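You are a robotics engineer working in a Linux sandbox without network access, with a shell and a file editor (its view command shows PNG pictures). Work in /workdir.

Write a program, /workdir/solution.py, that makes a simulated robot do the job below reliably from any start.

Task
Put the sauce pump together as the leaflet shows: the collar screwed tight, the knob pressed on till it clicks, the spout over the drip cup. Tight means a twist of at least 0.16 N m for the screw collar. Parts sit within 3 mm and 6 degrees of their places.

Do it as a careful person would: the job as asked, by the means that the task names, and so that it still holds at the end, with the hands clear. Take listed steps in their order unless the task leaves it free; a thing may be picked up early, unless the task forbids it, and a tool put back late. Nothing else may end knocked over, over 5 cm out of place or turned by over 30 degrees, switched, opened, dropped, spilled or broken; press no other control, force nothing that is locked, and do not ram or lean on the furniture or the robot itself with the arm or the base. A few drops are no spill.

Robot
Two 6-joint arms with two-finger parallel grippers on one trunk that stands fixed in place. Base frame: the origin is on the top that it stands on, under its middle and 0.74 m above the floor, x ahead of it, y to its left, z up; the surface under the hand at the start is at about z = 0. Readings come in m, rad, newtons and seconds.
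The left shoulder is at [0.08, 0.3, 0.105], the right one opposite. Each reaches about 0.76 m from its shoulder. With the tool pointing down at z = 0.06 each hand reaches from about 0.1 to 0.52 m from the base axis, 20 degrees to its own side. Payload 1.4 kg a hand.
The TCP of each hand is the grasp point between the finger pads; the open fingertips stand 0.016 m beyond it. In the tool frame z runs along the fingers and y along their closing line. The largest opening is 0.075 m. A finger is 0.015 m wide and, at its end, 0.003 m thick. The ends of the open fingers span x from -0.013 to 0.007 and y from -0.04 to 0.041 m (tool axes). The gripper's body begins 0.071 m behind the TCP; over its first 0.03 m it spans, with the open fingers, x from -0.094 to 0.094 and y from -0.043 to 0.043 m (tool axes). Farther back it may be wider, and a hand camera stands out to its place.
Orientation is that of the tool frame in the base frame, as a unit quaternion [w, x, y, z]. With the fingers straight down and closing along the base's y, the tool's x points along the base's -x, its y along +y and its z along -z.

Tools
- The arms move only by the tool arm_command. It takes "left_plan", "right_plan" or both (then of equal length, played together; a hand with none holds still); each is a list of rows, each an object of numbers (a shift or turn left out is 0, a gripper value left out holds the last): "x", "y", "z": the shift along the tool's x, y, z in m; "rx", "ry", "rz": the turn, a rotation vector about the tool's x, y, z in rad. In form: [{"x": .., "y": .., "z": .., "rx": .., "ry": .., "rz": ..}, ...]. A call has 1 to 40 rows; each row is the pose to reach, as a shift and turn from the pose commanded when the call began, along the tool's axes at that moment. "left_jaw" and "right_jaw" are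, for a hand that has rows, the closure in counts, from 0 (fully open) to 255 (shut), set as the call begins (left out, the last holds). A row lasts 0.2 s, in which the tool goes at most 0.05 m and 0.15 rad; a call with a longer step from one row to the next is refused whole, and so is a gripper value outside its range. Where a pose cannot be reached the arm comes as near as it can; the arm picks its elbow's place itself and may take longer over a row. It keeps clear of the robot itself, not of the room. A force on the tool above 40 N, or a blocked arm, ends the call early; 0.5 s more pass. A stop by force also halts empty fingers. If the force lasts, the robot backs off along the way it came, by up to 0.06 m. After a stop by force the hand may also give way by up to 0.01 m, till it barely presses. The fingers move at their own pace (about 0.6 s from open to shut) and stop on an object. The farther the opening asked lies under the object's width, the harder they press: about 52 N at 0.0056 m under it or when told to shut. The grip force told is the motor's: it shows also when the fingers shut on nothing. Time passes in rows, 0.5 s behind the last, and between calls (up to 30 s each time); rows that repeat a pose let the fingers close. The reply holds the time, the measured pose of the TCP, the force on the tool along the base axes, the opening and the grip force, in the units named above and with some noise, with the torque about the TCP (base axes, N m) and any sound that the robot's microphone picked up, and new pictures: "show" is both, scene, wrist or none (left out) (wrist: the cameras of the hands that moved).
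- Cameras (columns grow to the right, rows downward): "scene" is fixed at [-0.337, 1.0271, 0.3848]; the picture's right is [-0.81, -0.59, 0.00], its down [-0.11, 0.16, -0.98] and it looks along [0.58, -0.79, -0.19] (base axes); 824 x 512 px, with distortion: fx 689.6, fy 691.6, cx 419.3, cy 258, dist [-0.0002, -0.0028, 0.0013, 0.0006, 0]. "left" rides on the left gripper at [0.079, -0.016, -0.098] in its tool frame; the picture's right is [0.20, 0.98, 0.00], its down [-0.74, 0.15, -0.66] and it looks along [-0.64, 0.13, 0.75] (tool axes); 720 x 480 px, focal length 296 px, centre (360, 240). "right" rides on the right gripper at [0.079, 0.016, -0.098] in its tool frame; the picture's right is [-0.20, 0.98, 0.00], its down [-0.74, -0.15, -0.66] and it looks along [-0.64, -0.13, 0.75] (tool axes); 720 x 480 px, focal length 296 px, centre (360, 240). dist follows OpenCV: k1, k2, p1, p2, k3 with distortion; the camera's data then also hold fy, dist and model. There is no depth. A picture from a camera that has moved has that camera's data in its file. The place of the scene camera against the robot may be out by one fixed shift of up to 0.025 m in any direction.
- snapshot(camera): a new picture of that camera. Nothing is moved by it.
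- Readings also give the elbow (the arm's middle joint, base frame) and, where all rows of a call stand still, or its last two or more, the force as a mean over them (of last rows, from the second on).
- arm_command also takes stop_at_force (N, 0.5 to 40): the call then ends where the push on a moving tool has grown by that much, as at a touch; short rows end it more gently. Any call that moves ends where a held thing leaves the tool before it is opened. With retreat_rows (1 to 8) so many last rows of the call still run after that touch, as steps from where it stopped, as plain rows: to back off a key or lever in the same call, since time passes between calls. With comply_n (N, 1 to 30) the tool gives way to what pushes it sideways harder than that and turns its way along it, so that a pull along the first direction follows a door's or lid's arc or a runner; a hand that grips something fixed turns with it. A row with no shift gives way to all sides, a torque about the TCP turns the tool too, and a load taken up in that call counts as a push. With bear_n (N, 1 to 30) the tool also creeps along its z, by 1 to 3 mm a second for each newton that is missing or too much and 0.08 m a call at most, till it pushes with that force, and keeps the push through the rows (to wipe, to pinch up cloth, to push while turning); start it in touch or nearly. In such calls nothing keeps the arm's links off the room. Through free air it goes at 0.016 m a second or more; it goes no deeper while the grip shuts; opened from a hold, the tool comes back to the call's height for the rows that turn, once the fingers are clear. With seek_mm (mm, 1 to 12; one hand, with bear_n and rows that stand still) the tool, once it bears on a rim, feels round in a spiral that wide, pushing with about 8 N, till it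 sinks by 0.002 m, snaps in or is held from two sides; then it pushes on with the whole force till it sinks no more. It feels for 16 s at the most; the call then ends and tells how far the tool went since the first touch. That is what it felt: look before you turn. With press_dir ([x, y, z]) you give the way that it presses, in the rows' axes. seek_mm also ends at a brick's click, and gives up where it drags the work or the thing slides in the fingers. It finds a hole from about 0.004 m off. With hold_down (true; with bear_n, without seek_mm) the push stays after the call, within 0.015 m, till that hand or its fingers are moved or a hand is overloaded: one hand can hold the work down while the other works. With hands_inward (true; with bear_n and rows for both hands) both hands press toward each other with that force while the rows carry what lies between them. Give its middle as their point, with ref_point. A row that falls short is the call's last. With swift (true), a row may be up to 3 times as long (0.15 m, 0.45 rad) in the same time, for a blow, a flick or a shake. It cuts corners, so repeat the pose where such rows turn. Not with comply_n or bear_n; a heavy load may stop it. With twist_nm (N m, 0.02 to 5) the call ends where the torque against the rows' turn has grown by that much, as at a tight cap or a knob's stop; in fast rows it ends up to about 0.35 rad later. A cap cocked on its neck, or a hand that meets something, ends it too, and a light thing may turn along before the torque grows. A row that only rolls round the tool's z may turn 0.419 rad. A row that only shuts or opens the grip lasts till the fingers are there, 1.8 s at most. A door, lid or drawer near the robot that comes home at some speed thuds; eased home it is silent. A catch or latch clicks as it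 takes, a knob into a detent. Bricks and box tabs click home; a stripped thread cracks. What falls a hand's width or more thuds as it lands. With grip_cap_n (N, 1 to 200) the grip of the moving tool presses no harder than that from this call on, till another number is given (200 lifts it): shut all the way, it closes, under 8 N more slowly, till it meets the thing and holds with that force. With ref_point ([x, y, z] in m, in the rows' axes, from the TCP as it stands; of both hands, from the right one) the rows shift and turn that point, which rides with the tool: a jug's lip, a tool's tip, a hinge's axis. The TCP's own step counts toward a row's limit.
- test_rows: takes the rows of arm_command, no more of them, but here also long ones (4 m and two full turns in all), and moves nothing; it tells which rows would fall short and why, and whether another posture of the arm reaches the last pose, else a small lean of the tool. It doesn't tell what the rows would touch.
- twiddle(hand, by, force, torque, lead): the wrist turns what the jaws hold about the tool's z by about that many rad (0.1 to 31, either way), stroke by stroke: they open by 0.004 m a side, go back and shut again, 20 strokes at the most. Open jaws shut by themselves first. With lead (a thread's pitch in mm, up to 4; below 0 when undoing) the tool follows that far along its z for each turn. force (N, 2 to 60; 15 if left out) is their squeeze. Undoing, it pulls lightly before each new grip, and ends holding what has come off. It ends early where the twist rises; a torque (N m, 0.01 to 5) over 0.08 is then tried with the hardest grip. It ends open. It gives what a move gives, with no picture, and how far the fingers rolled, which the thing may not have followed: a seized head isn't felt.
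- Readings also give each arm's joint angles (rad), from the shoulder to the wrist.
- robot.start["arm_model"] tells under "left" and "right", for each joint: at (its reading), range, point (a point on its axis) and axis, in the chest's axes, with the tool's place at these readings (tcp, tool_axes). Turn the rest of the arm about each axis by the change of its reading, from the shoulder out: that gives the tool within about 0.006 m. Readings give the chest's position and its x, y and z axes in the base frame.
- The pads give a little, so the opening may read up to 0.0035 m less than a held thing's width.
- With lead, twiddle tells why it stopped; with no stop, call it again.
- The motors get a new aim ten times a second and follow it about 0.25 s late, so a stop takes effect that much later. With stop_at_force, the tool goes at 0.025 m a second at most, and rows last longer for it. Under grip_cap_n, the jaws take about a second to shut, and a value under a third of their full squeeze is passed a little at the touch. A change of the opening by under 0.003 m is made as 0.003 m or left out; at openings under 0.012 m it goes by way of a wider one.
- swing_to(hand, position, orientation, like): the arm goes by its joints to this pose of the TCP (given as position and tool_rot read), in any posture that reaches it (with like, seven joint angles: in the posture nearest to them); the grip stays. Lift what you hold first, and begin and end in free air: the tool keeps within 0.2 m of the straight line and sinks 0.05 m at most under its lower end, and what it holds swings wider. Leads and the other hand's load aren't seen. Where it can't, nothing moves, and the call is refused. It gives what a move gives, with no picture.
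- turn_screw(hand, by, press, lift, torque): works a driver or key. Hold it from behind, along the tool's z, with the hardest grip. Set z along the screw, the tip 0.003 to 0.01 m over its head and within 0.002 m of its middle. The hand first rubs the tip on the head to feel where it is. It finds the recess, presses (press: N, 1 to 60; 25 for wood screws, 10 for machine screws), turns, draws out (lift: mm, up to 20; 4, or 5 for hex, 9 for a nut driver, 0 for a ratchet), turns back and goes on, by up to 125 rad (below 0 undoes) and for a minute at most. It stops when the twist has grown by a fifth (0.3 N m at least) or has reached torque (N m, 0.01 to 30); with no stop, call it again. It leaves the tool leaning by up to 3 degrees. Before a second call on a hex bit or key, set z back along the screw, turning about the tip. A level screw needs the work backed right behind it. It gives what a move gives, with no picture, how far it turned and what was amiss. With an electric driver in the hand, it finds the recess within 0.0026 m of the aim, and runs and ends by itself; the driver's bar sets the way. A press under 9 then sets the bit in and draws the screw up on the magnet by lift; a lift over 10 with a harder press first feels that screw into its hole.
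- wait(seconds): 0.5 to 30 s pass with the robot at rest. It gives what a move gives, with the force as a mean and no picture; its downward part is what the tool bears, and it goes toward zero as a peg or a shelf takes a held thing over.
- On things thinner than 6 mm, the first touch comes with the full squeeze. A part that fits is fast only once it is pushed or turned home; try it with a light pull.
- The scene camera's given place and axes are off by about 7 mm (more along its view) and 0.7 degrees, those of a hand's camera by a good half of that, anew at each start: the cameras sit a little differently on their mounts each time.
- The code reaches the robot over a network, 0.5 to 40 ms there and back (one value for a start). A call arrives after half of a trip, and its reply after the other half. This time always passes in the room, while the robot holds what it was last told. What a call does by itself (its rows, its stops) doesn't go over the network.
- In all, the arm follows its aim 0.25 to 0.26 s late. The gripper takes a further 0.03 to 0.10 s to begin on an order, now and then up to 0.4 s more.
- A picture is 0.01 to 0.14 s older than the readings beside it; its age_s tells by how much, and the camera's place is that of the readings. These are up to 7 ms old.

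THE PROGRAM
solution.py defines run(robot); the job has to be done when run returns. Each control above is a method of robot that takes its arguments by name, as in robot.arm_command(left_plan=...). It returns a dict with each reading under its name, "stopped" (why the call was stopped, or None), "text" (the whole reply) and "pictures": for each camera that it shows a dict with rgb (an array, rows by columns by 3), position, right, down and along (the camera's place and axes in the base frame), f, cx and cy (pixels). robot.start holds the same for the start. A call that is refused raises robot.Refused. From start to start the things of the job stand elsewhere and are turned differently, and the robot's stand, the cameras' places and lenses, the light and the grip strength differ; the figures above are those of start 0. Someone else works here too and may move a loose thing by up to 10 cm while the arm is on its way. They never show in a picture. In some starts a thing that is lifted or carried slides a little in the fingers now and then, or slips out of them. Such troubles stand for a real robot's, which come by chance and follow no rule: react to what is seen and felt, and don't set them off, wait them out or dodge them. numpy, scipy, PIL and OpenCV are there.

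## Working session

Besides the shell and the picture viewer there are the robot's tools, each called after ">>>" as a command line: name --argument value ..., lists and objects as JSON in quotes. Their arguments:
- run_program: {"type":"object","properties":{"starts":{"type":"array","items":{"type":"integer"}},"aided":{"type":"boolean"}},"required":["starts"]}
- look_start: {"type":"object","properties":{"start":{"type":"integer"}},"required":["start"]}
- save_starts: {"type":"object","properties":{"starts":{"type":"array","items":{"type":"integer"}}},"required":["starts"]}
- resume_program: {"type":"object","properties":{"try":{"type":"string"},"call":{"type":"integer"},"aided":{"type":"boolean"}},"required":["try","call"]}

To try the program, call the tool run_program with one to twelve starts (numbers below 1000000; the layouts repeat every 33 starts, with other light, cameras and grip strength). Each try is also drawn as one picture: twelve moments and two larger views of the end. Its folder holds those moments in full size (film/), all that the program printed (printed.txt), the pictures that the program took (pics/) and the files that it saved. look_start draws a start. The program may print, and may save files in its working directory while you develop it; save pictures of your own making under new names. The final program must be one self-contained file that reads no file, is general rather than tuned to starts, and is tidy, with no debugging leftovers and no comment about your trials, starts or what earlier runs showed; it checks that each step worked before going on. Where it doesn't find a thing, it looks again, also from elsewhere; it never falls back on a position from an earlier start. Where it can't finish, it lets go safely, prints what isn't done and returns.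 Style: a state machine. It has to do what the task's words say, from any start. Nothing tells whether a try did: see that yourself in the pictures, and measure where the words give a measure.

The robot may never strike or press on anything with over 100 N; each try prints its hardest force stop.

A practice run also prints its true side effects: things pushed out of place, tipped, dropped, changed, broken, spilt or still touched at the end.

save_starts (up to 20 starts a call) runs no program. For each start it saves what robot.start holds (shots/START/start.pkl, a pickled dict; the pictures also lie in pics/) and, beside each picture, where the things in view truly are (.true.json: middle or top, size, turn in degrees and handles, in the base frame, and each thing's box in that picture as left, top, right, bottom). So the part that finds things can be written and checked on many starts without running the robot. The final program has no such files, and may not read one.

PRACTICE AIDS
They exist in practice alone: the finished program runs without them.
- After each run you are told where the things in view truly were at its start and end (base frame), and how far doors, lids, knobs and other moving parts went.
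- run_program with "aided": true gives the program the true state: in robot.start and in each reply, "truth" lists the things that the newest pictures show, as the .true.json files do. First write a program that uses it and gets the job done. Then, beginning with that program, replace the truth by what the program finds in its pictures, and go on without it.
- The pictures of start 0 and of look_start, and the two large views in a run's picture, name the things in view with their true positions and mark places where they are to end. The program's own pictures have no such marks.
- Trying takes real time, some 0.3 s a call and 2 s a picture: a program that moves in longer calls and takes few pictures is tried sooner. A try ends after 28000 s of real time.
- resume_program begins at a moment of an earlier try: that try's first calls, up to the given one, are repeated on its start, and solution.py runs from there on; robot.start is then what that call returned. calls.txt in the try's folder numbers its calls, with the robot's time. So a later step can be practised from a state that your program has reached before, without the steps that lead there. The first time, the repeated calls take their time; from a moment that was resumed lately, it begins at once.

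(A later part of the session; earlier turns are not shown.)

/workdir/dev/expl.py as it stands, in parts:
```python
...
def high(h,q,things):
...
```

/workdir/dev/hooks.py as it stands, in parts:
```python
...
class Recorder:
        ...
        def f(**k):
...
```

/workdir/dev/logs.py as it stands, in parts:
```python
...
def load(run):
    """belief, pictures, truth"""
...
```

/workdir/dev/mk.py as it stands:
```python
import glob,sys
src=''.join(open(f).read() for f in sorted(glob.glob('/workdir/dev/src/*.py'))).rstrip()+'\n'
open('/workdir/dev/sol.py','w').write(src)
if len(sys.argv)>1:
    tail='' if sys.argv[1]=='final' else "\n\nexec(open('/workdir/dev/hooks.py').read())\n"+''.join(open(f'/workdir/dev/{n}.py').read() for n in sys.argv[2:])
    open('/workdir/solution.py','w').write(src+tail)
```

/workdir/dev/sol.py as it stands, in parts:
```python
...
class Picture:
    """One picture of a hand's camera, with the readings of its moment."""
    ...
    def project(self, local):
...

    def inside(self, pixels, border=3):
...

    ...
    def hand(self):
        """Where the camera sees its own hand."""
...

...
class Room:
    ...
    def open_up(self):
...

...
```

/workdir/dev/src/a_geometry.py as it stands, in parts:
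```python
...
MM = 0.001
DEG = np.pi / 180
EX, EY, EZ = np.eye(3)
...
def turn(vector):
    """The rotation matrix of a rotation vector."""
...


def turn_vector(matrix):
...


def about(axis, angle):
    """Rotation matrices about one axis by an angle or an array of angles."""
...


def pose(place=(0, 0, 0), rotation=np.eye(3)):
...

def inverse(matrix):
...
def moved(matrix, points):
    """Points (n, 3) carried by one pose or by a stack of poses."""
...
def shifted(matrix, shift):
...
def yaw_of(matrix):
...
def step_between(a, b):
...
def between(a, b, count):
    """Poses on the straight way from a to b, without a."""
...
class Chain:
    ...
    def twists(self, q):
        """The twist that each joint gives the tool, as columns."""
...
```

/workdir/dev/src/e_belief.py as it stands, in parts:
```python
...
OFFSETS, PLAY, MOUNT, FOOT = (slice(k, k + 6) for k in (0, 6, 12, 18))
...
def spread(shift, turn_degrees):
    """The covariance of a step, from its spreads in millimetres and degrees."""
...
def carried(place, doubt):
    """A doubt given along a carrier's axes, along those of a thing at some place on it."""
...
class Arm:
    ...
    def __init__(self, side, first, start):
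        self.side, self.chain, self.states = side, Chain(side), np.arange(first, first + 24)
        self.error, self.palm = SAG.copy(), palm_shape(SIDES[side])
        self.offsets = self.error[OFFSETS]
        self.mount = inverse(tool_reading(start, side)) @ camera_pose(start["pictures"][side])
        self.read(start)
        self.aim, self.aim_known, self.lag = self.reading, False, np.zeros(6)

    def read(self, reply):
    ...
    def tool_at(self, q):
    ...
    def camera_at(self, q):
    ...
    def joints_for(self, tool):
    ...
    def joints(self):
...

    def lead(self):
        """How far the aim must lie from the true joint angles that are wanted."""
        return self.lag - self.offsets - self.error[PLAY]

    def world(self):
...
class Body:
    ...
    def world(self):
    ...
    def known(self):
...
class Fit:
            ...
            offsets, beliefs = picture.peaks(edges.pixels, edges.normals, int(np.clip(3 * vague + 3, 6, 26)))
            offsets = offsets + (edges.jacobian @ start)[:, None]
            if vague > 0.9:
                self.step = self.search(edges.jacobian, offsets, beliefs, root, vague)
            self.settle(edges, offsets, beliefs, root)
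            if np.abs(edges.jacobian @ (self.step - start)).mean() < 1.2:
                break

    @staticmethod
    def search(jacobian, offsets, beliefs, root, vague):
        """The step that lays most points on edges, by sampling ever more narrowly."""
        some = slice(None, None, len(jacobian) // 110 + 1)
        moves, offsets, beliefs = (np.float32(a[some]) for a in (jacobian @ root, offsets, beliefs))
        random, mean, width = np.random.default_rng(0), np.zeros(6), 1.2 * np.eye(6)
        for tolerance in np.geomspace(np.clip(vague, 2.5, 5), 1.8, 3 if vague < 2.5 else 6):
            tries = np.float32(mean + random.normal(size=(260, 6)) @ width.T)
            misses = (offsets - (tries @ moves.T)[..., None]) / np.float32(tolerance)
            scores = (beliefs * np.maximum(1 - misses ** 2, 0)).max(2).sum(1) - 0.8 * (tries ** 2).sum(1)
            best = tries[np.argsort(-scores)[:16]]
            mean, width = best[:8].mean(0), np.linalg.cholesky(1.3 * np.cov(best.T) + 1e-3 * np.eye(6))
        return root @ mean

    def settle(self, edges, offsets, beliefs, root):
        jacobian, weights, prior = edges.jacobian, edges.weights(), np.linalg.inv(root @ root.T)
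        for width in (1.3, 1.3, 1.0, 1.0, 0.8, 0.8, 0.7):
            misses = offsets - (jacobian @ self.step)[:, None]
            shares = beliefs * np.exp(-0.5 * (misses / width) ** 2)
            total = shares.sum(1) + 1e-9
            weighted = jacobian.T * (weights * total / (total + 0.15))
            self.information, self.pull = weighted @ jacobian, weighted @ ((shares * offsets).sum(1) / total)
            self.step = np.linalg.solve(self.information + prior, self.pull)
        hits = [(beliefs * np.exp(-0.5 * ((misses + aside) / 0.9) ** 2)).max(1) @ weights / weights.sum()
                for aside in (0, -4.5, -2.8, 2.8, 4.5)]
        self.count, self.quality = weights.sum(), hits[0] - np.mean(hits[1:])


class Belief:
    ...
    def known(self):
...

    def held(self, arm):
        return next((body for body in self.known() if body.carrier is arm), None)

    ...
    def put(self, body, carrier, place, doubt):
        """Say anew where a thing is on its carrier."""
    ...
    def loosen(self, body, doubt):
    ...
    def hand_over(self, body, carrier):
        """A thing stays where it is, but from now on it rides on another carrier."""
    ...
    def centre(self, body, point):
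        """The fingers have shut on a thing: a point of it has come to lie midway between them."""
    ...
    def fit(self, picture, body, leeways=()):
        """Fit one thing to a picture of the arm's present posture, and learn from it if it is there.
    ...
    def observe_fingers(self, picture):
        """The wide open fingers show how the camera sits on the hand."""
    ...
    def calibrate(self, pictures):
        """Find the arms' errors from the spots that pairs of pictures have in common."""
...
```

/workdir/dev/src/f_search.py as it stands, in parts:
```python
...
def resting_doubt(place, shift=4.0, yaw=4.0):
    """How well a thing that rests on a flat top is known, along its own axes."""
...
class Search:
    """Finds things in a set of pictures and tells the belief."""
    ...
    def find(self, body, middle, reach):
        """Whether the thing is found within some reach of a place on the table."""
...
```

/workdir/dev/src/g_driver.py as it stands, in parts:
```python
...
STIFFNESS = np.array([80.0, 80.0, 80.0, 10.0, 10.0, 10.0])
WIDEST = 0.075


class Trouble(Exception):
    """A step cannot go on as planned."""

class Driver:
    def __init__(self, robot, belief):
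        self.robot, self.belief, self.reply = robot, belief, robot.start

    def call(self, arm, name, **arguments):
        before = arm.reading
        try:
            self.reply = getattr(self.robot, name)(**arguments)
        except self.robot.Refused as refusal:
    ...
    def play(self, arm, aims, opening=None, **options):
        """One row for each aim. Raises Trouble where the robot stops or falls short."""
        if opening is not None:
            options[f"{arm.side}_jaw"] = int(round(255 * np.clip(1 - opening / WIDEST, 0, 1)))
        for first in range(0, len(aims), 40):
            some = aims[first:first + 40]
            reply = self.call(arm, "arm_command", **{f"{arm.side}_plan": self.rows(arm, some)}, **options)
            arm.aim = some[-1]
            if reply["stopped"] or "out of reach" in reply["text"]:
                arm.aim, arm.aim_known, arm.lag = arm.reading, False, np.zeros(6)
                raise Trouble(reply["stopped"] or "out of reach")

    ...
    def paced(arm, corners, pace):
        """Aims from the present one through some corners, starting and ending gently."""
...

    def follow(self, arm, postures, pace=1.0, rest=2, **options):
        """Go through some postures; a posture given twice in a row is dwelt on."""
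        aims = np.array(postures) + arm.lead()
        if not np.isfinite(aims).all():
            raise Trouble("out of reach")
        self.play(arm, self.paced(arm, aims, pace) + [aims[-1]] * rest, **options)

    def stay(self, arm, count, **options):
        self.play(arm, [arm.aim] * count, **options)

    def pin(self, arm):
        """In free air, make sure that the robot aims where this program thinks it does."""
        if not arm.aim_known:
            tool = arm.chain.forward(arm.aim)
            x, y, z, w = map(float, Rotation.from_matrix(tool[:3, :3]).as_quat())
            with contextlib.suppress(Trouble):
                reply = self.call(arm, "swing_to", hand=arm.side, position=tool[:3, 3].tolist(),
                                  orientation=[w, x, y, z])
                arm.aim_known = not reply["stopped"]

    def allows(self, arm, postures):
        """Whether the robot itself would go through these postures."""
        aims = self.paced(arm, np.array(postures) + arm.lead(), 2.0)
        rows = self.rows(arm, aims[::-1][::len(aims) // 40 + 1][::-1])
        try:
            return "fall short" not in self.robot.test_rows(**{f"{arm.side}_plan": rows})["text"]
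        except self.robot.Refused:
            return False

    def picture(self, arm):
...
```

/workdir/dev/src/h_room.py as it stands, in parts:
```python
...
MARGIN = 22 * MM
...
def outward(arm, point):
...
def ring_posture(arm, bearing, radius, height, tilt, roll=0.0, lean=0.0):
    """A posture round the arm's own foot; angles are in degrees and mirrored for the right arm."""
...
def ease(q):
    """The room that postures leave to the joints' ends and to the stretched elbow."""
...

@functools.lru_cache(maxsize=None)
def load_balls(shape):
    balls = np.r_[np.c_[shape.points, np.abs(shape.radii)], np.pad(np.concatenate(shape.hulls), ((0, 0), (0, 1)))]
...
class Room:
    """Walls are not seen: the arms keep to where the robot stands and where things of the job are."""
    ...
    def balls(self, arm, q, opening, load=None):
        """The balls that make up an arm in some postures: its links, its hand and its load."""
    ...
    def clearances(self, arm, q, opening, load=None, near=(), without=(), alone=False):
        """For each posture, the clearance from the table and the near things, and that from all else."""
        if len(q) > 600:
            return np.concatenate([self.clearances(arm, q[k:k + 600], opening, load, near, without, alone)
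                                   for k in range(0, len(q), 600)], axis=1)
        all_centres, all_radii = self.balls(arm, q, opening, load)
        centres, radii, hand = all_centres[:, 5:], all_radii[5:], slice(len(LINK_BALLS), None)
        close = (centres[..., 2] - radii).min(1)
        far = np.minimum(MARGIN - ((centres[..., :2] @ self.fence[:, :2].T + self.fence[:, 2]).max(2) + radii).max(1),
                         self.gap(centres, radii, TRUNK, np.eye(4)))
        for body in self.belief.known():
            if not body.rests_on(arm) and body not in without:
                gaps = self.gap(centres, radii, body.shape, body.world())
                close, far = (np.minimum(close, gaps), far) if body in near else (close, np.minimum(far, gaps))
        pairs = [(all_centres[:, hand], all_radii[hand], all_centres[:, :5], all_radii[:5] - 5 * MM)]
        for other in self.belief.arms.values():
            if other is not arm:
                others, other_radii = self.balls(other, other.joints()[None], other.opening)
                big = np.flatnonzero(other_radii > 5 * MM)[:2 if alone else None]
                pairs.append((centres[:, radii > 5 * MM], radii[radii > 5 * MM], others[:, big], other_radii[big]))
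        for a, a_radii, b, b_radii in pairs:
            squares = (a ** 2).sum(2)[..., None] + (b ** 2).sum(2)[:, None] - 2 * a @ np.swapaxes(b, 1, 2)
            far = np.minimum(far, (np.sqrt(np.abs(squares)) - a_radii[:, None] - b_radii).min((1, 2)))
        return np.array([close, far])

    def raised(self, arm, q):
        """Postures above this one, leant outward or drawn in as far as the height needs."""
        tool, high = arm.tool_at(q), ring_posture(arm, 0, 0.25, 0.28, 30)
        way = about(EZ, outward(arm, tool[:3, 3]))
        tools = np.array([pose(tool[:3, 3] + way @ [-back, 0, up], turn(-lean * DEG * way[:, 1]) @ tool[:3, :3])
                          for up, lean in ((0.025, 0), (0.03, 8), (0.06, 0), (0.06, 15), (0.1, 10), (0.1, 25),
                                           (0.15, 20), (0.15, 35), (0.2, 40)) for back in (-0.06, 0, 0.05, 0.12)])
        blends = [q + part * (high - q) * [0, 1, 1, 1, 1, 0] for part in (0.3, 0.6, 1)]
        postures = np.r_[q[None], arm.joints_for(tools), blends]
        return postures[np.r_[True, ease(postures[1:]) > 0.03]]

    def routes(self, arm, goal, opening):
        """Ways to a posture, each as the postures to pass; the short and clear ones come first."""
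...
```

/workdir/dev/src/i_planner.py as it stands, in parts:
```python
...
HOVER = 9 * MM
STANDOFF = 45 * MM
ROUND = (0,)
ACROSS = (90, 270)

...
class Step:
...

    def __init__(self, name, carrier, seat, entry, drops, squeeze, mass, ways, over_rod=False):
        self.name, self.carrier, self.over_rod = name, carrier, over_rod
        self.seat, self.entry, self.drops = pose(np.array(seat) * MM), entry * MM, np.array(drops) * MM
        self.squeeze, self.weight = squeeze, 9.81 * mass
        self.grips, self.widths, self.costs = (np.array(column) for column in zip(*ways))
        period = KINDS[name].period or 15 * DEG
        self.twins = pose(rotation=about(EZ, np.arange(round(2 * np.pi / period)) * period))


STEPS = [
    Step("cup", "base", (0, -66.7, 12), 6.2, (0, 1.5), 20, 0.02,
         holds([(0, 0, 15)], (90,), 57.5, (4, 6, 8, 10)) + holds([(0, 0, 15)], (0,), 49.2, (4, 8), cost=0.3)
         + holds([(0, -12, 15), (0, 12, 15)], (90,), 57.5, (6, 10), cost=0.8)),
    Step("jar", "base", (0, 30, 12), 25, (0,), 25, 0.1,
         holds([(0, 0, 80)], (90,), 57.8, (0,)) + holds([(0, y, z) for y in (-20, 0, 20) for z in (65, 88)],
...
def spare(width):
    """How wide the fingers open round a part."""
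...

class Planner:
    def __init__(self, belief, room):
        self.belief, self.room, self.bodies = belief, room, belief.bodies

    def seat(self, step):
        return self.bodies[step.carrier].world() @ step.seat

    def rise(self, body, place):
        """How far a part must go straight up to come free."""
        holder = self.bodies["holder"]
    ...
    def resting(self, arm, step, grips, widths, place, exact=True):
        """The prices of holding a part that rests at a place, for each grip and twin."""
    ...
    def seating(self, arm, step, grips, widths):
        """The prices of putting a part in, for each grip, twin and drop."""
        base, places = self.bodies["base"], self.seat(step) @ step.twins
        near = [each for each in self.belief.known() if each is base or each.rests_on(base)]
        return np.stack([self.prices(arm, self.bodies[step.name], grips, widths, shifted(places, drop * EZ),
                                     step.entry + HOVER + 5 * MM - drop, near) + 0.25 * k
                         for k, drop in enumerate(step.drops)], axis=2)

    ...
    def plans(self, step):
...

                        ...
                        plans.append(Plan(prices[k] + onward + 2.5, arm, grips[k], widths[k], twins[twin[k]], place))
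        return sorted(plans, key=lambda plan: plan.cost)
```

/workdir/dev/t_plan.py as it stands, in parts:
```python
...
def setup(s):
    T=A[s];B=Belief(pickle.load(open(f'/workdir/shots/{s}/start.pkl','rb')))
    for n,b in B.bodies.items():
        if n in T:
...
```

```bash
cd /workdir/dev; python - <<'EOF'
p='src/e_belief.py';s=open(p).read()
s=s.replace("self.aim, self.aim_known, self.lag = self.reading, False, np.zeros(6)","self.lose_aim()")
s=s.replace('''    def lead(self):
        """How far the aim must lie from the true joint angles that are wanted."""
        return self.lag - self.offsets - self.error[PLAY]
''','''    def lose_aim(self):
        """The motors aim at about where the arm is. Else they lead it by its sag and its friction."""
        self.aim, self.aim_known, self.sag, self.sides = self.reading, False, np.zeros(6), np.zeros(6)
''')
open(p,'w').write(s)
p='src/g_driver.py';s=open(p).read()
s=s.replace("WIDEST = 0.075\n","FRICTION = np.array([2.5, 4.0, 4.0, 9.0, 8.0, 9.0]) * 1e-3\nWIDEST = 0.075\n")
s=s.replace("                arm.aim, arm.aim_known, arm.lag = arm.reading, False, np.zeros(6)\n","                arm.lose_aim()\n")
old=s[s.index('    def follow('):s.index('    def stay(')]
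s=s.replace(old,'''    @staticmethod
    def aims(arm, postures, wrench=np.zeros(6)):
        """Aims that bring the joints through some postures and bear a wrench, and the ways they last turn."""
        if not np.isfinite(postures).all():
            raise Trouble("out of reach")
        aims, sides, here = [], arm.sides, arm.joints()
        for q in postures:
            turning = np.abs(q - here) > 2e-3
            sides, here = np.where(turning, np.sign(q - here), sides), np.where(turning, q, here)
            torques = arm.chain.twists(q).T @ wrench
            aims.append(q - arm.joints() + arm.reading + arm.sag + sides * FRICTION + torques / STIFFNESS)
        return aims, sides

    def follow(self, arm, postures, pace=1.0, rest=2, wrench=None, **options):
        """Go through some postures: in free air, where the sag is learnt anew, or else with a wrench."""
        aims, arm.sides = self.aims(arm, postures, np.zeros(6) if wrench is None else wrench)
        self.play(arm, self.paced(arm, aims, pace) + [aims[-1]] * rest, **options)
        if wrench is None:
            arm.sag = arm.aim - arm.reading - arm.sides * FRICTION

''')
s=s.replace("aims = self.paced(arm, np.array(postures) + arm.lead(), 2.0)","aims = self.paced(arm, self.aims(arm, postures)[0], 2.0)")
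open(p,'w').write(s)
p='src/i_planner.py';s=open(p).read()
s=s.replace("drops, squeeze, mass, ways, over_rod=False","drops, squeeze, ways, over_rod=False").replace("        self.squeeze, self.weight = squeeze, 9.81 * mass\n","        self.squeeze = squeeze\n")
import re
s=re.sub(r"(\), \d+), 0\.\d+,",r"\1,",s)
open(p,'w').write(s)
p='src/h_room.py';s=open(p).read()
old=s[s.index("        pairs = [(all_centres[:, hand]"):s.index("    def raised(")]
s=s.replace(old,'''        far = np.minimum(far, apart(all_centres[:, hand], all_radii[hand], all_centres[:, :5], all_radii[:5] - 5 * MM))
        other = self.belief.other(arm)
        others, other_radii = self.balls(other, other.joints()[None], other.opening, self.belief.held(other))
        some = slice(2 if alone else None)
        return np.array([close, np.minimum(far, apart(centres, radii, others[:, some], other_radii[some], 5 * MM))])

''')
s=s.replace('''@functools.lru_cache(maxsize=None)
def load_balls''','''def apart(a, a_radii, b, b_radii, least=-1.0):
    """The clearance between sets of balls, as far as they are over some size."""
    a, a_radii, b, b_radii = (a[:, a_radii > least], a_radii[a_radii > least],
                              b[:, b_radii > least], b_radii[b_radii > least])
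    squares = (a ** 2).sum(2)[..., None] + (b ** 2).sum(2)[:, None] - 2 * a @ np.swapaxes(b, 1, 2)
    return (np.sqrt(np.abs(squares)) - a_radii[:, None] - b_radii).min((1, 2))


@functools.lru_cache(maxsize=None)
def load_balls''')
open(p,'w').write(s)
p='src/e_belief.py';s=open(p).read()
s=s.replace('''    def held(self, arm):''','''    def other(self, arm):
        return next(each for each in self.arms.values() if each is not arm)

    def held(self, arm):''')
open(p,'w').write(s)
EOF
grep -n "Step(" -A1 src/i_planner.py | head -40
cat > src/j_hands.py <<'EOF'
# ---------------------------------------------------------------------------
# Hands: travelling, looking, and bringing the tool to a pose by eye.
# ---------------------------------------------------------------------------

BACK_OFF = np.array([6, 7, 9, 12, 8, 12]) * 1e-3
SLIDES = (spread([1.5, 0.2, 1.5], [0.7, 3, 0.7]), spread([5, 0.3, 5], [2, 9, 3]))
NO_WRENCH = np.zeros(6)
LOOKOUTS = [(bearing, *ring, roll) for bearing in range(-90, 91, 12) for roll in (-90, -45, 0, 45, 90)
            for ring in ((0.22, 0.225, 18), (0.25, 0.27, 28), (0.31, 0.23, 23), (0.36, 0.26, 32), (0.43, 0.24, 35))]
PARKS = [(bearing, *ring) for bearing in range(-30, 91, 10) for ring in ((0.2, 0.26, 27), (0.27, 0.28, 31))]


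def push(force, point):
    """The wrench of a force that acts at a point."""
    return np.r_[force, np.cross(point, force)]


def middle_of(body):
    return moved(body.world(), body.shape.middle[None])[0]


class Hands:
    def __init__(self, robot):
        self.belief = Belief(robot.start)
        self.driver, self.room = Driver(robot, self.belief), Room(self.belief)
        self.lenses = {arm: Picture(robot.start["pictures"][side], arm) for side, arm in self.belief.arms.items()}

    def clear(self, arm, postures, opening, least):
        """Which postures are in easy reach and at some distance from everything."""
        fine = ease(postures) > 0.03
        fine[fine] = self.room.clearances(arm, postures[fine], opening, self.belief.held(arm)).min(0) > least
        return fine

    def travel(self, arm, goal, opening=None, onward=()):
        """Go to a posture by a clear way, and on through some postures close to it."""
        for route in self.room.routes(arm, goal, max(arm.opening, opening or 0)):
            if self.driver.allows(arm, [*route, *onward]):
                self.driver.follow(arm, [*route, *onward], opening=opening, rest=3)
                return
        raise Trouble("no clear way")

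    def slide(self, arm, tool, wrench=None, speed=0.03, **options):
        """Bring the tool straight to a pose."""
        count = int(np.linalg.norm(step_between(arm.world(), tool) * [1, 1, 1, 0.1, 0.1, 0.1]) / 0.008) + 1
        self.driver.follow(arm, arm.joints_for(between(arm.world(), tool, count)), speed / 0.21, 3, wrench, **options)

    def rise(self, arm):
        """Leave a place about which nothing is known, upward and leaning outward as the height needs."""
        tool = arm.world()
        across = about(EZ, outward(arm, tool[:3, 3]))[:, 1]
        tools = [pose(tool[:3, 3] + up * EZ, turn(-lean * DEG * across) @ tool[:3, :3])
                 for up, lean in ((0.025, 3), (0.05, 9), (0.085, 17), (0.12, 25))]
        self.driver.follow(arm, arm.joints_for(np.array(tools)))
        self.driver.pin(arm)

    def make_way(self, arm, postures):
        """Park the other arm where it is well clear of some postures of this one."""
        other = self.belief.other(arm)
        centres, radii = self.room.balls(arm, np.concatenate([self.room.raised(arm, q)[::4] for q in postures]), WIDEST)
        parks = np.array([other.joints()] + [ring_posture(other, *park) for park in PARKS])
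        parks = parks[np.r_[True, self.clear(other, parks[1:], other.opening, MARGIN)]]
        gaps = np.array([apart(centres, radii, *self.room.balls(other, q[None], other.opening), 9 * MM).min()
                         for q in parks])
        merits = np.minimum(gaps, 0.1) - 0.01 * np.abs(parks - parks[0]).max(1) + 0.015 * (np.arange(len(parks)) == 0)
        if merits.argmax():
            self.travel(other, parks[merits.argmax()])

    def sights(self, arm, postures, points):
        """How much of some points the camera would see from each posture."""
        lens, local = self.lenses[arm], moved(inverse(arm.camera_at(postures)), points)
        pixels = lens.project(local)
        columns, rows = np.moveaxis(np.clip(pixels, 0, lens.size - 1).astype(int), -1, 0)
        return ((local[..., 2] > 0.05) & lens.inside(pixels, 15) & (lens.hand[rows, columns] == 0)).mean(1)

    def look(self, arm, *wanted):
        """Take a picture and learn from the things near by. Tells how well the wanted ones fit."""
        self.picture, load, fits = self.driver.picture(arm), self.belief.held(arm), {}
        eye = arm.camera_at(arm.joints())[:3, 3]
        if load is None and arm.opening > WIDEST - MM:
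            self.belief.observe_fingers(self.picture)
        for body in sorted(self.belief.known(), key=lambda each: (each is not load, -each.shape.reach)):
            if body is load:
                self.belief.loosen(body, carried(body.pose, SLIDES[0] / 100))
                fits[body] = self.belief.fit(self.picture, body, [carried(body.pose, slide) for slide in SLIDES])
            elif body in wanted:
                leeway = resting_doubt(body.world(), 6, 6) if body.carrier is None else spread([2, 2, 4], 3)
                fits[body] = self.belief.fit(self.picture, body, [leeway])
            elif body.name != "leaflet" and np.linalg.norm(middle_of(body) - eye) < 0.33:
                fits[body] = self.belief.fit(self.picture, body)
        return fits

    def look_round(self, place, reach, count):
        """Pictures of the table round a place, from several sides."""
        points = np.array([(*place + reach * np.array(way), 0.02) for way in itertools.product((-0.7, 0, 0.7), repeat=2)])
        options = []
        for arm in self.belief.arms.values():
            postures = np.array([ring_posture(arm, *lookout) for lookout in LOOKOUTS])
            postures = postures[self.clear(arm, postures, arm.opening, MARGIN)]
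            eyes = arm.camera_at(postures)[:, :3, 3]
            merits = self.sights(arm, postures, points) / np.linalg.norm(eyes - points[4], axis=1)
            merits *= 1.0 if self.belief.held(arm) is None else 0.3
            options += zip(merits, itertools.repeat(arm), postures, eyes)
        pictures, been = [], []
        for merit, arm, q, eye in sorted(options, key=lambda option: -option[0]):
            if len(pictures) < count and all(np.linalg.norm(eye - other) > 0.07 for other in been):
                with contextlib.suppress(Trouble):
                    self.travel(arm, q)
                    self.look(arm)
                    pictures.append(self.picture)
                    been.append(eye)
        return pictures

    @staticmethod
    def back_off(arm, tool, way):
        """A small step of each joint, against the way it turns when the tool goes on from a pose."""
        change = arm.joints_for(shifted(tool, 0.01 * way)) - arm.joints_for(tool)
        return -np.where(np.abs(change) > 1e-3, np.sign(change), 1) * BACK_OFF

    def come_near(self, arm, tool, way, opening, body, above=0.0):
        """Go to a safe posture near a tool pose, with the hand over some height and a thing in sight."""
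        goal = arm.joints_for(tool)
        postures = np.r_[self.room.raised(arm, goal),
                         arm.joints_for(np.array([shifted(tool, -back * way) for back in (0.015, 0.03, 0.05, 0.08)]))]
        postures = postures[self.clear(arm, postures, opening, 8 * MM)]
        if not len(postures):
            raise Trouble("no room to come near")
        gaps = self.room.clearances(arm, postures, opening, self.belief.held(arm)).min(0)
        tools = arm.tool_at(postures)
        costs = (np.linalg.norm(tools[:, :3, 3] - tool[:3, 3], axis=1) + 0.1 * np.abs(postures - goal).max(1)
                 + 12 * (MARGIN - gaps).clip(0) + 3 * (above - tools[:, 2, 3]).clip(0)
                 - 0.2 * self.sights(arm, postures, moved(body.world(), body.kind.core)))
        for k in np.argsort(costs)[:4]:
            with contextlib.suppress(NoWay):
                return self.travel(arm, postures[k] + self.back_off(arm, tool, way), opening, [postures[k]])
        raise NoWay("no clear way")

    def align(self, arm, goal, way, wanted, tolerance, point=np.zeros(3)):
        """Bring the tool to goal(), which may change with each look, ready to go on along a way.

        Each joint arrives turning as it will go on, so that its friction is the same each time.
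        """
        back_off = self.back_off(arm, goal(), way)
        for attempt in range(7):
            q = arm.joints_for(goal())
            if np.abs(q - arm.joints()).max() > 0.08:
                self.travel(arm, q + back_off, onward=[q])
            else:
                self.driver.follow(arm, [q + back_off], rest=0)
                self.driver.follow(arm, [q], rest=3)
            fits = self.look(arm, *wanted)
            miss = moved(arm.world(), point[None])[0] - moved(goal(), point[None])[0]
            aside, askew = np.linalg.norm(np.cross(miss, way)), np.linalg.norm(step_between(arm.world(), goal())[3:])
            print(f"   align {miss / MM} {askew / DEG:.1f}", {b.name: round(f.quality, 2) for b, f in fits.items() if f.count})
            if not all(fits[body].good for body in wanted) or (aside < tolerance * (1 + attempt / 4)
                                                                and askew < 1.2 * DEG * (1 + attempt / 4)):
                break
        return fits


EOF
python - <<'EOF'
p='/workdir/dev/src/g_driver.py';s=open(p).read()
s=s.replace('''class Driver:''','''class NoWay(Trouble):
    """There is no clear way to a posture; nothing has moved."""


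class Driver:''')
open(p,'w').write(s)
p='/workdir/dev/src/j_hands.py';s=open(p).read()
s=s.replace('''                return
        raise Trouble("no clear way")''','''                return
        raise NoWay("no clear way")''').replace('''                with contextlib.suppress(Trouble):
                    self.travel(arm, q)''','''                with contextlib.suppress(NoWay):
                    self.travel(arm, q)''')
open(p,'w').write(s)
EOF
```

```text
41:    Step("cup", "base", (0, -66.7, 12), 6.2, (0, 1.5), 20,
42-         holds([(0, 0, 15)], (90,), 57.5, (4, 6, 8, 10)) + holds([(0, 0, 15)], (0,), 49.2, (4, 8), cost=0.3)
--
44:    Step("jar", "base", (0, 30, 12), 25, (0,), 25,
45-         holds([(0, 0, 80)], (90,), 57.8, (0,)) + holds([(0, y, z) for y in (-20, 0, 20) for z in (65, 88)],
--
47:    Step("lid", "jar", (0, 0, 92), 8, (0, 1.5, 3.5), 40,
48-         holds([(0, 0, 11)], ACROSS, 58, depths=(8, 9.5, 11))),
49:    Step("barrel", "lid", (0, 22, -72), 86, (0,), 50,
50-         holds([(0, 0, 99)], range(0, 90, 15), 31, depths=(7, 8.5, 10, 11.5))),
51:    Step("ball", "barrel", (0, 0, 8), 96, (96, 98), 20, holds([(0, 0, 8)], ROUND, 15.6, depths=(7, 8.5, 10))),
52:    Step("spring", "barrel", (0, 0, 20), 84, (38, 44, 50, 58, 66), 15,
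53-         holds([(0, 0, 50), (0, 0, 40)], ROUND, 22.6, (0, 6, 10))
--
55:    Step("plunger", "barrel", (0, 0, 80), 24, (0,), 40, holds([(0, 0, 62), (0, 0, 46)], ROUND, 10, (0,))),
56:    Step("collar", "barrel", (0, 0, 98), 67, (0,), 50, holds([(0, 0, 10)], ROUND, 42, depths=(5, 7, 9)), True),
57:    Step("ring", "collar", (0, 0, 17.5), 55, (0, 10, 20), 20,
58-         holds([(0, 0, 7.5)], ROUND, 25.7, depths=(7, 8.5, 10)), True),
59:    Step("knob", "plunger", (0, 0, 78), 7, (0,), 50, holds([(0, 0, 19.5)], ROUND, 39.2), True),
60:    Step("spout", "lid", (0, -34, -72), 86, (0,), 50,
61-         holds([(0, 0, 108)], range(0, 360, 15), 12, depths=(0, 5), tilts=np.arange(0, 76, 7.5))
```

```bash
cd /workdir/dev; python - <<'EOF'
p='src/g_driver.py';s=open(p).read()
old=s[s.index('    def follow('):s.index('    def stay(')]
s=s.replace(old,'''    def follow(self, arm, postures, pace=1.0, wrench=None, pause=False, **options):
        """Go through some postures: in free air, where the sag is learnt anew, or else with a wrench.

        With pause, the arm comes to rest before the small step to the last posture.
        """
        aims, arm.sides = self.aims(arm, postures, np.zeros(6) if wrench is None else wrench)
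        path = self.paced(arm, aims[:-1], pace) + [aims[-2]] * 2 + [(aims[-2] + aims[-1]) / 2] if pause else \\
            self.paced(arm, aims, pace)
        self.play(arm, path + [aims[-1]] * 3, **options)
        if wrench is None:
            arm.sag = arm.aim - arm.reading - arm.sides * FRICTION

''')
open(p,'w').write(s)
p='src/j_hands.py';s=open(p).read()
old=s[s.index('    def travel('):s.index('    def rise(')]
s=s.replace(old,'''    def travel(self, arm, goal, opening=None, back_off=None):
        """Go to a posture by a clear way, if need be by way of a small step back from it."""
        ending = [] if back_off is None else [goal]
        for route in self.room.routes(arm, goal + back_off if ending else goal, max(arm.opening, opening or 0)):
            if self.driver.allows(arm, route + ending):
                self.driver.follow(arm, route + ending, pause=bool(ending), opening=opening)
                return
        raise NoWay("no clear way")

    def slide(self, arm, tool, wrench=None, speed=0.03, **options):
        """Bring the tool straight to a pose."""
        count = int(np.linalg.norm(step_between(arm.world(), tool) * [1, 1, 1, 0.1, 0.1, 0.1]) / 0.008) + 1
        self.driver.follow(arm, arm.joints_for(between(arm.world(), tool, count)), speed / 0.21, wrench, **options)

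''')
s=s.replace("return self.travel(arm, postures[k] + self.back_off(arm, tool, way), opening, [postures[k]])","return self.travel(arm, postures[k], opening, self.back_off(arm, tool, way))")
s=s.replace('''                self.travel(arm, q + back_off, onward=[q])
            else:
                self.driver.follow(arm, [q + back_off], rest=0)
                self.driver.follow(arm, [q], rest=3)
''','''                self.travel(arm, q, back_off=back_off)
            else:
                self.driver.follow(arm, [q + back_off, q], pause=True)
''')
s=s.replace('raise Trouble("no room to come near")','raise NoWay("no room to come near")')
open(p,'w').write(s)
p='src/i_planner.py';s=open(p).read()
s=s.replace('''class Planner:
''','''class Goal:
    """Where a carried part is to go. Heights count from its seat there, and drop is that of letting go."""

    def __init__(self, carrier, seat, twin, entry, drop, rod=None):
        self.carrier, self.seat, self.twin, self.entry, self.drop, self.rod = carrier, seat, twin, entry, drop, rod

    def home(self):
        return self.seat if self.carrier is None else self.carrier.world() @ self.seat

    def place(self, height):
        """The part's pose at some height; near the tip of a leaning rod, it is over that tip."""
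        home = self.home()
        place = shifted(pose(home[:3, 3], about(EZ, yaw_of(home)) if self.rod else home[:3, :3]) @ self.twin, height * EZ)
        if self.rod:
            share = np.clip(1 + (height - self.entry + 6 * MM) / 0.02, 0, 1)
            place[:2, 3] += share * (moved(self.rod.world(), ROD_TIP[None])[0] - place[:3, 3])[:2]
        return place


class Planner:
''')
s=s.replace("ROUND = (0,)\n","ROD_TIP = 85 * MM * EZ\nROUND = (0,)\n")
s+='''    def goals(self, arm, step, plan):
        """Where the part in a hand may go from there, the best first."""
        body, twins, found = self.bodies[step.name], self.twins(step), []
        for extra, grip in ((0, inverse(body.pose)), (20, plan.twin @ plan.grip)):
            grips, widths = grip[None], np.array([plan.width])
            if plan.relay is None:
                prices = self.seating(arm, step, grips, widths)[0]
                found += [(prices[k, j] + extra, Goal(self.bodies[step.carrier], step.seat, twins[k], step.entry,
                                                      step.drops[j], self.bodies["plunger"] if step.over_rod else None))
                          for k, j in zip(*np.nonzero(np.isfinite(prices)))]
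            else:
                prices = self.resting(arm, step, grips, widths, plan.relay)[0]
                holder = self.bodies["holder"] if step.name == "spout" else None
                seat = plan.relay if holder is None else inverse(holder.world()) @ plan.relay
                found += [(prices[k] + extra, Goal(holder, seat, twins[k], 0.05 if holder else 0.0, 0.0))
                          for k in np.flatnonzero(np.isfinite(prices))]
        return [goal for _, goal in sorted(found, key=lambda each: each[0])]


'''
s=s.replace("        return sorted(plans, key=lambda plan: plan.cost)\n\n\n    def goals","        return sorted(plans, key=lambda plan: plan.cost)\n\n    def goals")
s=s.replace("base, places = self.bodies[\"base\"], self.seat(step) @ step.twins","base, places = self.bodies[\"base\"], self.seat(step) @ self.twins(step)")
open(p,'w').write(s)
EOF
cat > src/k_job.py <<'EOF'
# ---------------------------------------------------------------------------
# The job: a state machine. Each state is a method that returns the next one.
# ---------------------------------------------------------------------------

SURVEYS = [
    [(0, 0.25, 0.27, 28, 0), (-25, 0.25, 0.27, 28, 0), (-50, 0.25, 0.27, 28, 0), (-74, 0.24, 0.27, 28, 0),
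     (-80, 0.3, 0.23, 22, -105), (-72, 0.22, 0.225, 18, -80), (-50, 0.22, 0.225, 18, -55),
     (-45, 0.28, 0.23, 22, 70), (-35, 0.33, 0.25, 30, 35, 12), (-28, 0.22, 0.225, 18, -85),
     (0, 0.22, 0.225, 18, -110), (-3, 0.28, 0.23, 22, -78), (-3, 0.22, 0.225, 18, -45)],
    [(18, 0.22, 0.225, 18, -80), (40, 0.22, 0.225, 18, -80), (65, 0.22, 0.225, 18, -80), (70, 0.23, 0.27, 28, 0),
     (45, 0.23, 0.27, 28, 0), (20, 0.25, 0.27, 28, 0), (-12, 0.3, 0.25, 28, -25), (-38, 0.3, 0.25, 28, -30),
     (-62, 0.3, 0.25, 28, -25), (-85, 0.27, 0.25, 28, -50), (-65, 0.28, 0.225, 20, 50), (-20, 0.25, 0.225, 20, 95),
     (5, 0.26, 0.225, 20, 60)],
]
TRIES = 8


class Job:
    def __init__(self, robot):
        self.hands = Hands(robot)
        self.belief, self.driver, self.room = self.hands.belief, self.hands.driver, self.hands.room
        self.bodies, self.planner = self.belief.bodies, Planner(self.belief, self.room)
        self.steps, self.tries, self.surveys, self.pictures = list(STEPS), 0, 0, []
        self.plan = self.goal = self.lost = None

    step = property(lambda self: self.steps[0])
    part = property(lambda self: self.bodies[self.step.name])
    arm = property(lambda self: self.plan.arm)

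    def run(self):
        state = self.begin
        while state is not None:
            print(f"{self.driver.reply['clock']:.0f} #{self.driver.robot.n} {state.__name__}")
            try:
                state = state()
            except Trouble as trouble:
                print(f"{self.step.name}: {trouble}")
                state = None

    def begin(self):
        for arm in self.belief.arms.values():
            self.hands.rise(arm)
        return self.survey

    def survey(self):
        """Look over the table, and find in the pictures what is not yet found."""
        for arm in self.belief.arms.values():
            for entry in SURVEYS[self.surveys % len(SURVEYS)]:
                q = ring_posture(arm, *entry)
                if self.hands.clear(arm, q[None], arm.opening, 0.015)[0]:
                    with contextlib.suppress(NoWay):
                        self.hands.travel(arm, q)
                        self.hands.look(arm)
                        self.pictures.append(self.hands.picture)
        if not self.surveys:
            self.belief.calibrate(self.pictures)
        self.surveys += 1
        search, base = Search(self.belief, self.pictures[-40:]), self.bodies["base"]
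        for body in self.bodies.values():
            if not body.known():
                search.find(body, *((base.world()[:2, 3], 0.55) if base.known() else (np.zeros(2), 1.0)))
        self.room.open_up()
        missing = [body.name for body in self.bodies.values() if not body.known()]
        if missing:
            print("Not yet found:", ", ".join(missing))
            return self.survey if self.surveys < 3 else None
        return self.choose

    def choose(self):
        """Pick the hand and the grip for the next part."""
        plans = self.planner.plans(self.step)
        if not plans:
            raise Trouble("no hand can bring it in")
        self.plan = plans[0]
        print(f"  {self.step.name} {self.arm.side} cost {self.plan.cost:.1f} tilt "
              f"{np.arccos(-self.grip()[2, 2]) / DEG:.0f} relay {self.plan.relay is not None}")
        return self.approach

    def grip(self):
        return self.part.world() @ self.plan.twin @ self.plan.grip

    def standoff(self):
        return self.grip() @ pose(-STANDOFF * EZ)

    def approach(self):
        """Look at the part from close by, then bring the open fingers before it."""
        arm, part = self.arm, self.part
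        self.hands.make_way(arm, [arm.joints_for(self.standoff())])
        top = moved(part.world(), np.concatenate(part.shape.hulls))[:, 2].max()
        self.hands.come_near(arm, self.standoff(), self.grip()[:3, 2], spare(self.plan.width), part, top + 0.035)
        if not self.hands.look(arm, part)[part].good:
            raise Trouble("lost")
        if not self.hands.align(arm, self.standoff, self.grip()[:3, 2], [part], 1.2 * MM)[part].good:
            raise Trouble("lost")
        return self.grasp

    def grasp(self):
        """Bring the fingers round the part and shut them."""
        arm, part = self.arm, self.part
        self.hands.slide(arm, self.grip(), speed=0.05)
        for _ in range(3):
            self.hands.look(arm, part)
            miss = step_between(arm.world(), self.grip())
            print("   at grip", miss[:3] / MM, miss[3:] / DEG)
            if np.abs(miss[:3]).max() < 1.5 * MM:
                break
            self.hands.slide(arm, self.grip())
        self.rise = self.planner.rise(part, part.world())
        self.belief.hand_over(part, arm)
        self.driver.stay(arm, 3, opening=0.0, grip_cap_n=self.step.squeeze)
        print("   opening", arm.opening / MM, self.plan.width / MM, self.driver.reply[f"{arm.side}_grasp_force"])
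        if not -5 * MM < arm.opening - self.plan.width < 2.5 * MM:
            raise Trouble("the fingers did not shut on it")
        self.belief.centre(part, (self.plan.twin @ self.plan.grip)[:3, 3])
        return self.lift

    def lift(self):
        self.hands.slide(self.arm, shifted(self.arm.world(), self.rise * EZ), speed=0.05)
        fit = self.hands.look(self.arm, self.part)[self.part]
        print("   held", step_between(inverse(self.plan.twin @ self.plan.grip), self.part.pose) / np.repeat([MM, DEG], 3), fit.quality)
        return self.carry

    def tool_for(self, height):
        return self.goal.place(height) @ inverse(self.part.pose)

    def hover(self):
        return self.tool_for(self.goal.entry + HOVER)

    def carry(self):
        """Bring the part over its goal."""
        arm = self.arm
        for self.goal in self.planner.goals(arm, self.step, self.plan)[:4]:
            with contextlib.suppress(NoWay):
                self.hands.make_way(arm, [arm.joints_for(self.hover())])
                self.hands.come_near(arm, self.hover(), -EZ, None, self.goal.carrier or self.part)
                self.hands.look(arm, self.part)
                return self.insert
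        raise Trouble("no way to its place")

    def offset(self):
        """Where the part is against its seat: the shift, and the turn in the table's axes."""
        place, home = self.part.world(), self.goal.place(0.0)
        return place[:3, 3] - home[:3, 3], turn_vector(place[:3, :3] @ home[:3, :3].T)

    def insert(self):
        arm, goal = self.arm, self.goal
        self.hands.align(arm, self.hover, -EZ, [self.part], 0.4 * MM, self.part.pose[:3, 3])
        heights = [goal.entry - 7 * MM] if goal.entry - goal.drop > 0.012 else []
        heights += [14 * MM] if self.step.name in ("barrel", "spout") else []
        for height in heights + [goal.drop - (2 * MM if goal.drop == 0 else 0)]:
            self.hands.slide(arm, self.tool_for(height), NO_WRENCH, speed=0.03)
            fits = self.hands.look(arm, self.part)
            shift, turned = self.offset()
            print(f"   to {height / MM:.0f}:", shift / MM, turned / DEG, self.driver.reply[f"{arm.side}_wrist_force"], {b.name: round(f.quality, 2) for b, f in fits.items() if f.count})
        return self.release

    def release(self):
        arm, part, goal = self.arm, self.part, self.goal
        self.hands.slide(arm, arm.world(), NO_WRENCH)
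        self.driver.stay(arm, 3, opening=spare(self.plan.width))
        self.belief.put(part, goal.carrier, goal.seat, spread([0.7, 0.7, 0.4], [0.4, 0.4, 1.2]))
        self.hands.slide(arm, arm.world() @ pose(-STANDOFF * EZ), speed=0.05)
        return self.check

    def check(self):
        fit = self.hands.look(self.arm, self.part)[self.part]
        print("   seated", step_between(self.goal.seat, self.part.pose) / np.repeat([MM, DEG], 3), fit.quality, fit.count)
        if self.plan.relay is None:
            self.steps.pop(0)
        return self.choose if self.steps and self.step.name != STOP else None


def run(robot):
    Job(robot).run()
EOF
cat > devrun.py <<'EOF'
STOP='collar'
def run(robot):
    t=_time.process_time()
    try: Job(Recorder(robot)).run()
    except Exception: _tb.print_exc(file=__import__('sys').stdout)
    print('cpu %.0f s, %d MB'%(_time.process_time()-t,_rs.getrusage(0).ru_maxrss//1024))
EOF
python mk.py dev devrun; python -c "import sol"
cat > t_route.py <<'EOF'
from t_plan import *
class Fake:
    class Refused(Exception): pass
    def __init__(s,st): s.start=st;s.n=0
for s in map(int,sys.argv[1:]):
    B,R,P=setup(s);st=pickle.load(open(f'/workdir/shots/{s}/start.pkl','rb'));H=Hands(Fake(st));H.belief,H.room=B,R;H.lenses={a:Picture(st['pictures'][a.side],a) for a in B.arms.values()}
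    class D:
        def allows(s,a,p): return True
        def follow(s,a,p,**k): a.reading=p[-1]-a.offsets;print(len(p),end=' ')
    H.driver=D();t=time.time()
    for a in B.arms.values(): a.reading=ring_posture(a,-3,.22,.225,18,-45)-a.offsets
    for step in STEPS:
        b=B.bodies[step.name];pl=P.plans(step)[0];a=pl.arm;print(step.name,a.side,end=': ');t=time.time()
        try:
            g=b.world()@pl.twin@pl.grip;so=g@pose(-STANDOFF*EZ);H.make_way(a,[a.joints_for(so)]);H.come_near(a,so,g[:3,2],spare(pl.width),b,b.shape.high[2]+.035);a.opening=spare(pl.width)
            print('near',(a.world()-so)[:3,3]*1e3,end=' ');H.travel(a,a.joints_for(so));a.reading=a.joints_for(g)-a.offsets;rise=P.rise(b,b.world());B.hand_over(b,a);a.opening=pl.width
            a.reading=a.joints_for(shifted(g,rise*EZ))-a.offsets;G=P.goals(a,step,pl)[0];hv=G.place(G.entry+HOVER)@inverse(b.pose)
            H.make_way(a,[a.joints_for(hv)]);H.come_near(a,hv,-EZ,None,G.carrier or b);print('near',(a.world()-hv)[:3,3]*1e3,end=' ');H.travel(a,a.joints_for(hv))
            a.reading=a.joints_for(G.place(G.drop)@inverse(b.pose)@pose(-STANDOFF*EZ))-a.offsets;a.opening=spare(pl.width)
        except Trouble as e: print('TROUBLE',e,end=' ')
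        B.put(b,B.bodies[step.carrier],step.seat,spread(1,1));print('%.1fs'%(time.time()-t))
EOF
OMP_NUM_THREADS=1 python t_route.py 10 0
```

```text
cup left: 2 near [-0.    0.01 -0.02] 1 Traceback (most recent call last):
  File "/workdir/dev/t_route.py", line 18, in <module>
    H.make_way(a,[a.joints_for(hv)]);H.come_near(a,hv,-EZ,None,G.carrier or b);print('near',(a.world()-hv)[:3,3]*1e3,end=' ');H.travel(a,a.joints_for(hv))
                                     ~~~~~~~~~~~^^^^^^^^^^^^^^^^^^^^^^^^^^^^^^
  File "/workdir/dev/sol.py", line 1844, in come_near
    postures = postures[self.clear(arm, postures, opening, 8 * MM)]
                        ~~~~~~~~~~^^^^^^^^^^^^^^^^^^^^^^^^^^^^^^^^
  File "/workdir/dev/sol.py", line 1750, in clear
    fine[fine] = self.room.clearances(arm, postures[fine], opening, self.belief.held(arm)).min(0) > least
                 ~~~~~~~~~~~~~~~~~~~~^^^^^^^^^^^^^^^^^^^^^^^^^^^^^^^^^^^^^^^^^^^^^^^^^^^^^
  File "/workdir/dev/sol.py", line 1437, in clearances
    all_centres, all_radii = self.balls(arm, q, opening, load)
                             ~~~~~~~~~~^^^^^^^^^^^^^^^^^^^^^^^
  File "/workdir/dev/sol.py", line 1413, in balls
    links, hand = [arm.foot() @ link for link in arm.chain.links(q)], self.hand_balls(arm, opening)
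                                                                      ~~~~~~~~~~~~~~~^^^^^^^^^^^^^^
  File "/workdir/dev/sol.py", line 1408, in hand_balls
    fingers = FINGER_BALLS + [0, opening / 2, 0, 0]
                                 ~~~~~~~~^~~
TypeError: unsupported operand type(s) for /: 'NoneType' and 'int'
```

```bash
cd /workdir/dev; python - <<'EOF'
p='src/j_hands.py';s=open(p).read()
s=s.replace('''        goal = arm.joints_for(tool)
        postures = np.r_[self.room.raised(arm, goal),''','''        goal, width = arm.joints_for(tool), opening or arm.opening
        postures = np.r_[self.room.raised(arm, goal),''').replace("postures = postures[self.clear(arm, postures, opening, 8 * MM)]","postures = postures[self.clear(arm, postures, width, 8 * MM)]").replace("gaps = self.room.clearances(arm, postures, opening, self.belief.held(arm)).min(0)","gaps = self.room.clearances(arm, postures, width, self.belief.held(arm)).min(0)")
open(p,'w').write(s)
EOF
python mk.py dev devrun;OMP_NUM_THREADS=1 python t_route.py 10 0
```

```text
cup left: 2 near [-0.    0.01 -0.02] 1 4 near [-39.86  30.19  59.98] 3 1.0s
jar left: 4 near [-1.79  0.8  14.85] 1 4 near [-0.    0.   14.98] 1 0.8s
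lid left: 4 near [-0.01  0.   -0.02] 1 4 near [-0.01  0.   14.98] 1 0.8s
barrel left: 4 near [-0.    0.   -0.01] 1 4 near [-33.07  37.5   29.98] 1 0.8s
ball left: 4 near [-0.01  0.   29.98] 3 4 near [-0.    0.   14.98] 1 1.1s
spring left: 4 near [-3.89 -0.07 14.47] 1 4 near [ 0.   -0.   24.98] 1 0.7s
plunger right: 4 near [-11.48  -0.4   27.69] 1 1 4 near [ 0.    0.   24.98] 1 0.7s
collar left: 3 4 near [-0.    0.01 -0.03] 1 2 near [-79.61  89.78  24.98] 1 1.4s
ring right: 2 near [-0.01  0.   -0.02] 1 3 4 near [ 0.    0.   24.98] 1 1.8s
knob left: 3 4 near [-1.82  7.28 12.97] 1 1 4 near [ 0.   -0.   24.98] 1 1.6s
spout right: 2 near [-0.   -0.   -0.02] 1 4 near [ 0.   -0.   24.98] 1 0.3s
cup left: 4 near [-0.    0.01 -0.01] 1 2 near [-42.28  26.7   59.98] 3 0.7s
jar left: 2 near [-1.79 -0.8  14.86] 1 4 near [-0.    0.   14.98] 1 1.1s
lid left: 4 near [-0.01 -0.   -0.02] 1 2 near [59.14 10.07 59.98] 1 0.4s
barrel left: 4 near [-0.    0.   -0.02] 1 4 near [-37.03  33.59  29.98] 1 0.7s
ball left: 4 near [-0.01  0.   -0.02] 1 4 near [ 0.    0.   14.98] 1 0.8s
spring left: 4 near [-0.    0.   59.98] 1 4 near [ 0.   -0.   24.98] 1 1.4s
plunger right: 2 near [-0.   -0.   24.98] 3 1 2 near [-29.19 -40.59  24.98] 1 0.4s
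collar right: 4 near [-0.01  0.   -0.02] 1 4 near [-29.23 -40.56  24.98] 1 2.1s
ring right: 4 near [-0.01  0.   -0.02] 1 4 near [ 0.    0.   24.98] 1 1.5s
knob left: 3 4 near [ 0.39  7.5  12.97] 1 4 near [ 0.   -0.   24.98] 1 1.2s
spout right: 2 near [-0.   -0.   -0.02] 1 4 near [-16.7  -27.04  29.74] 1 0.4s
```

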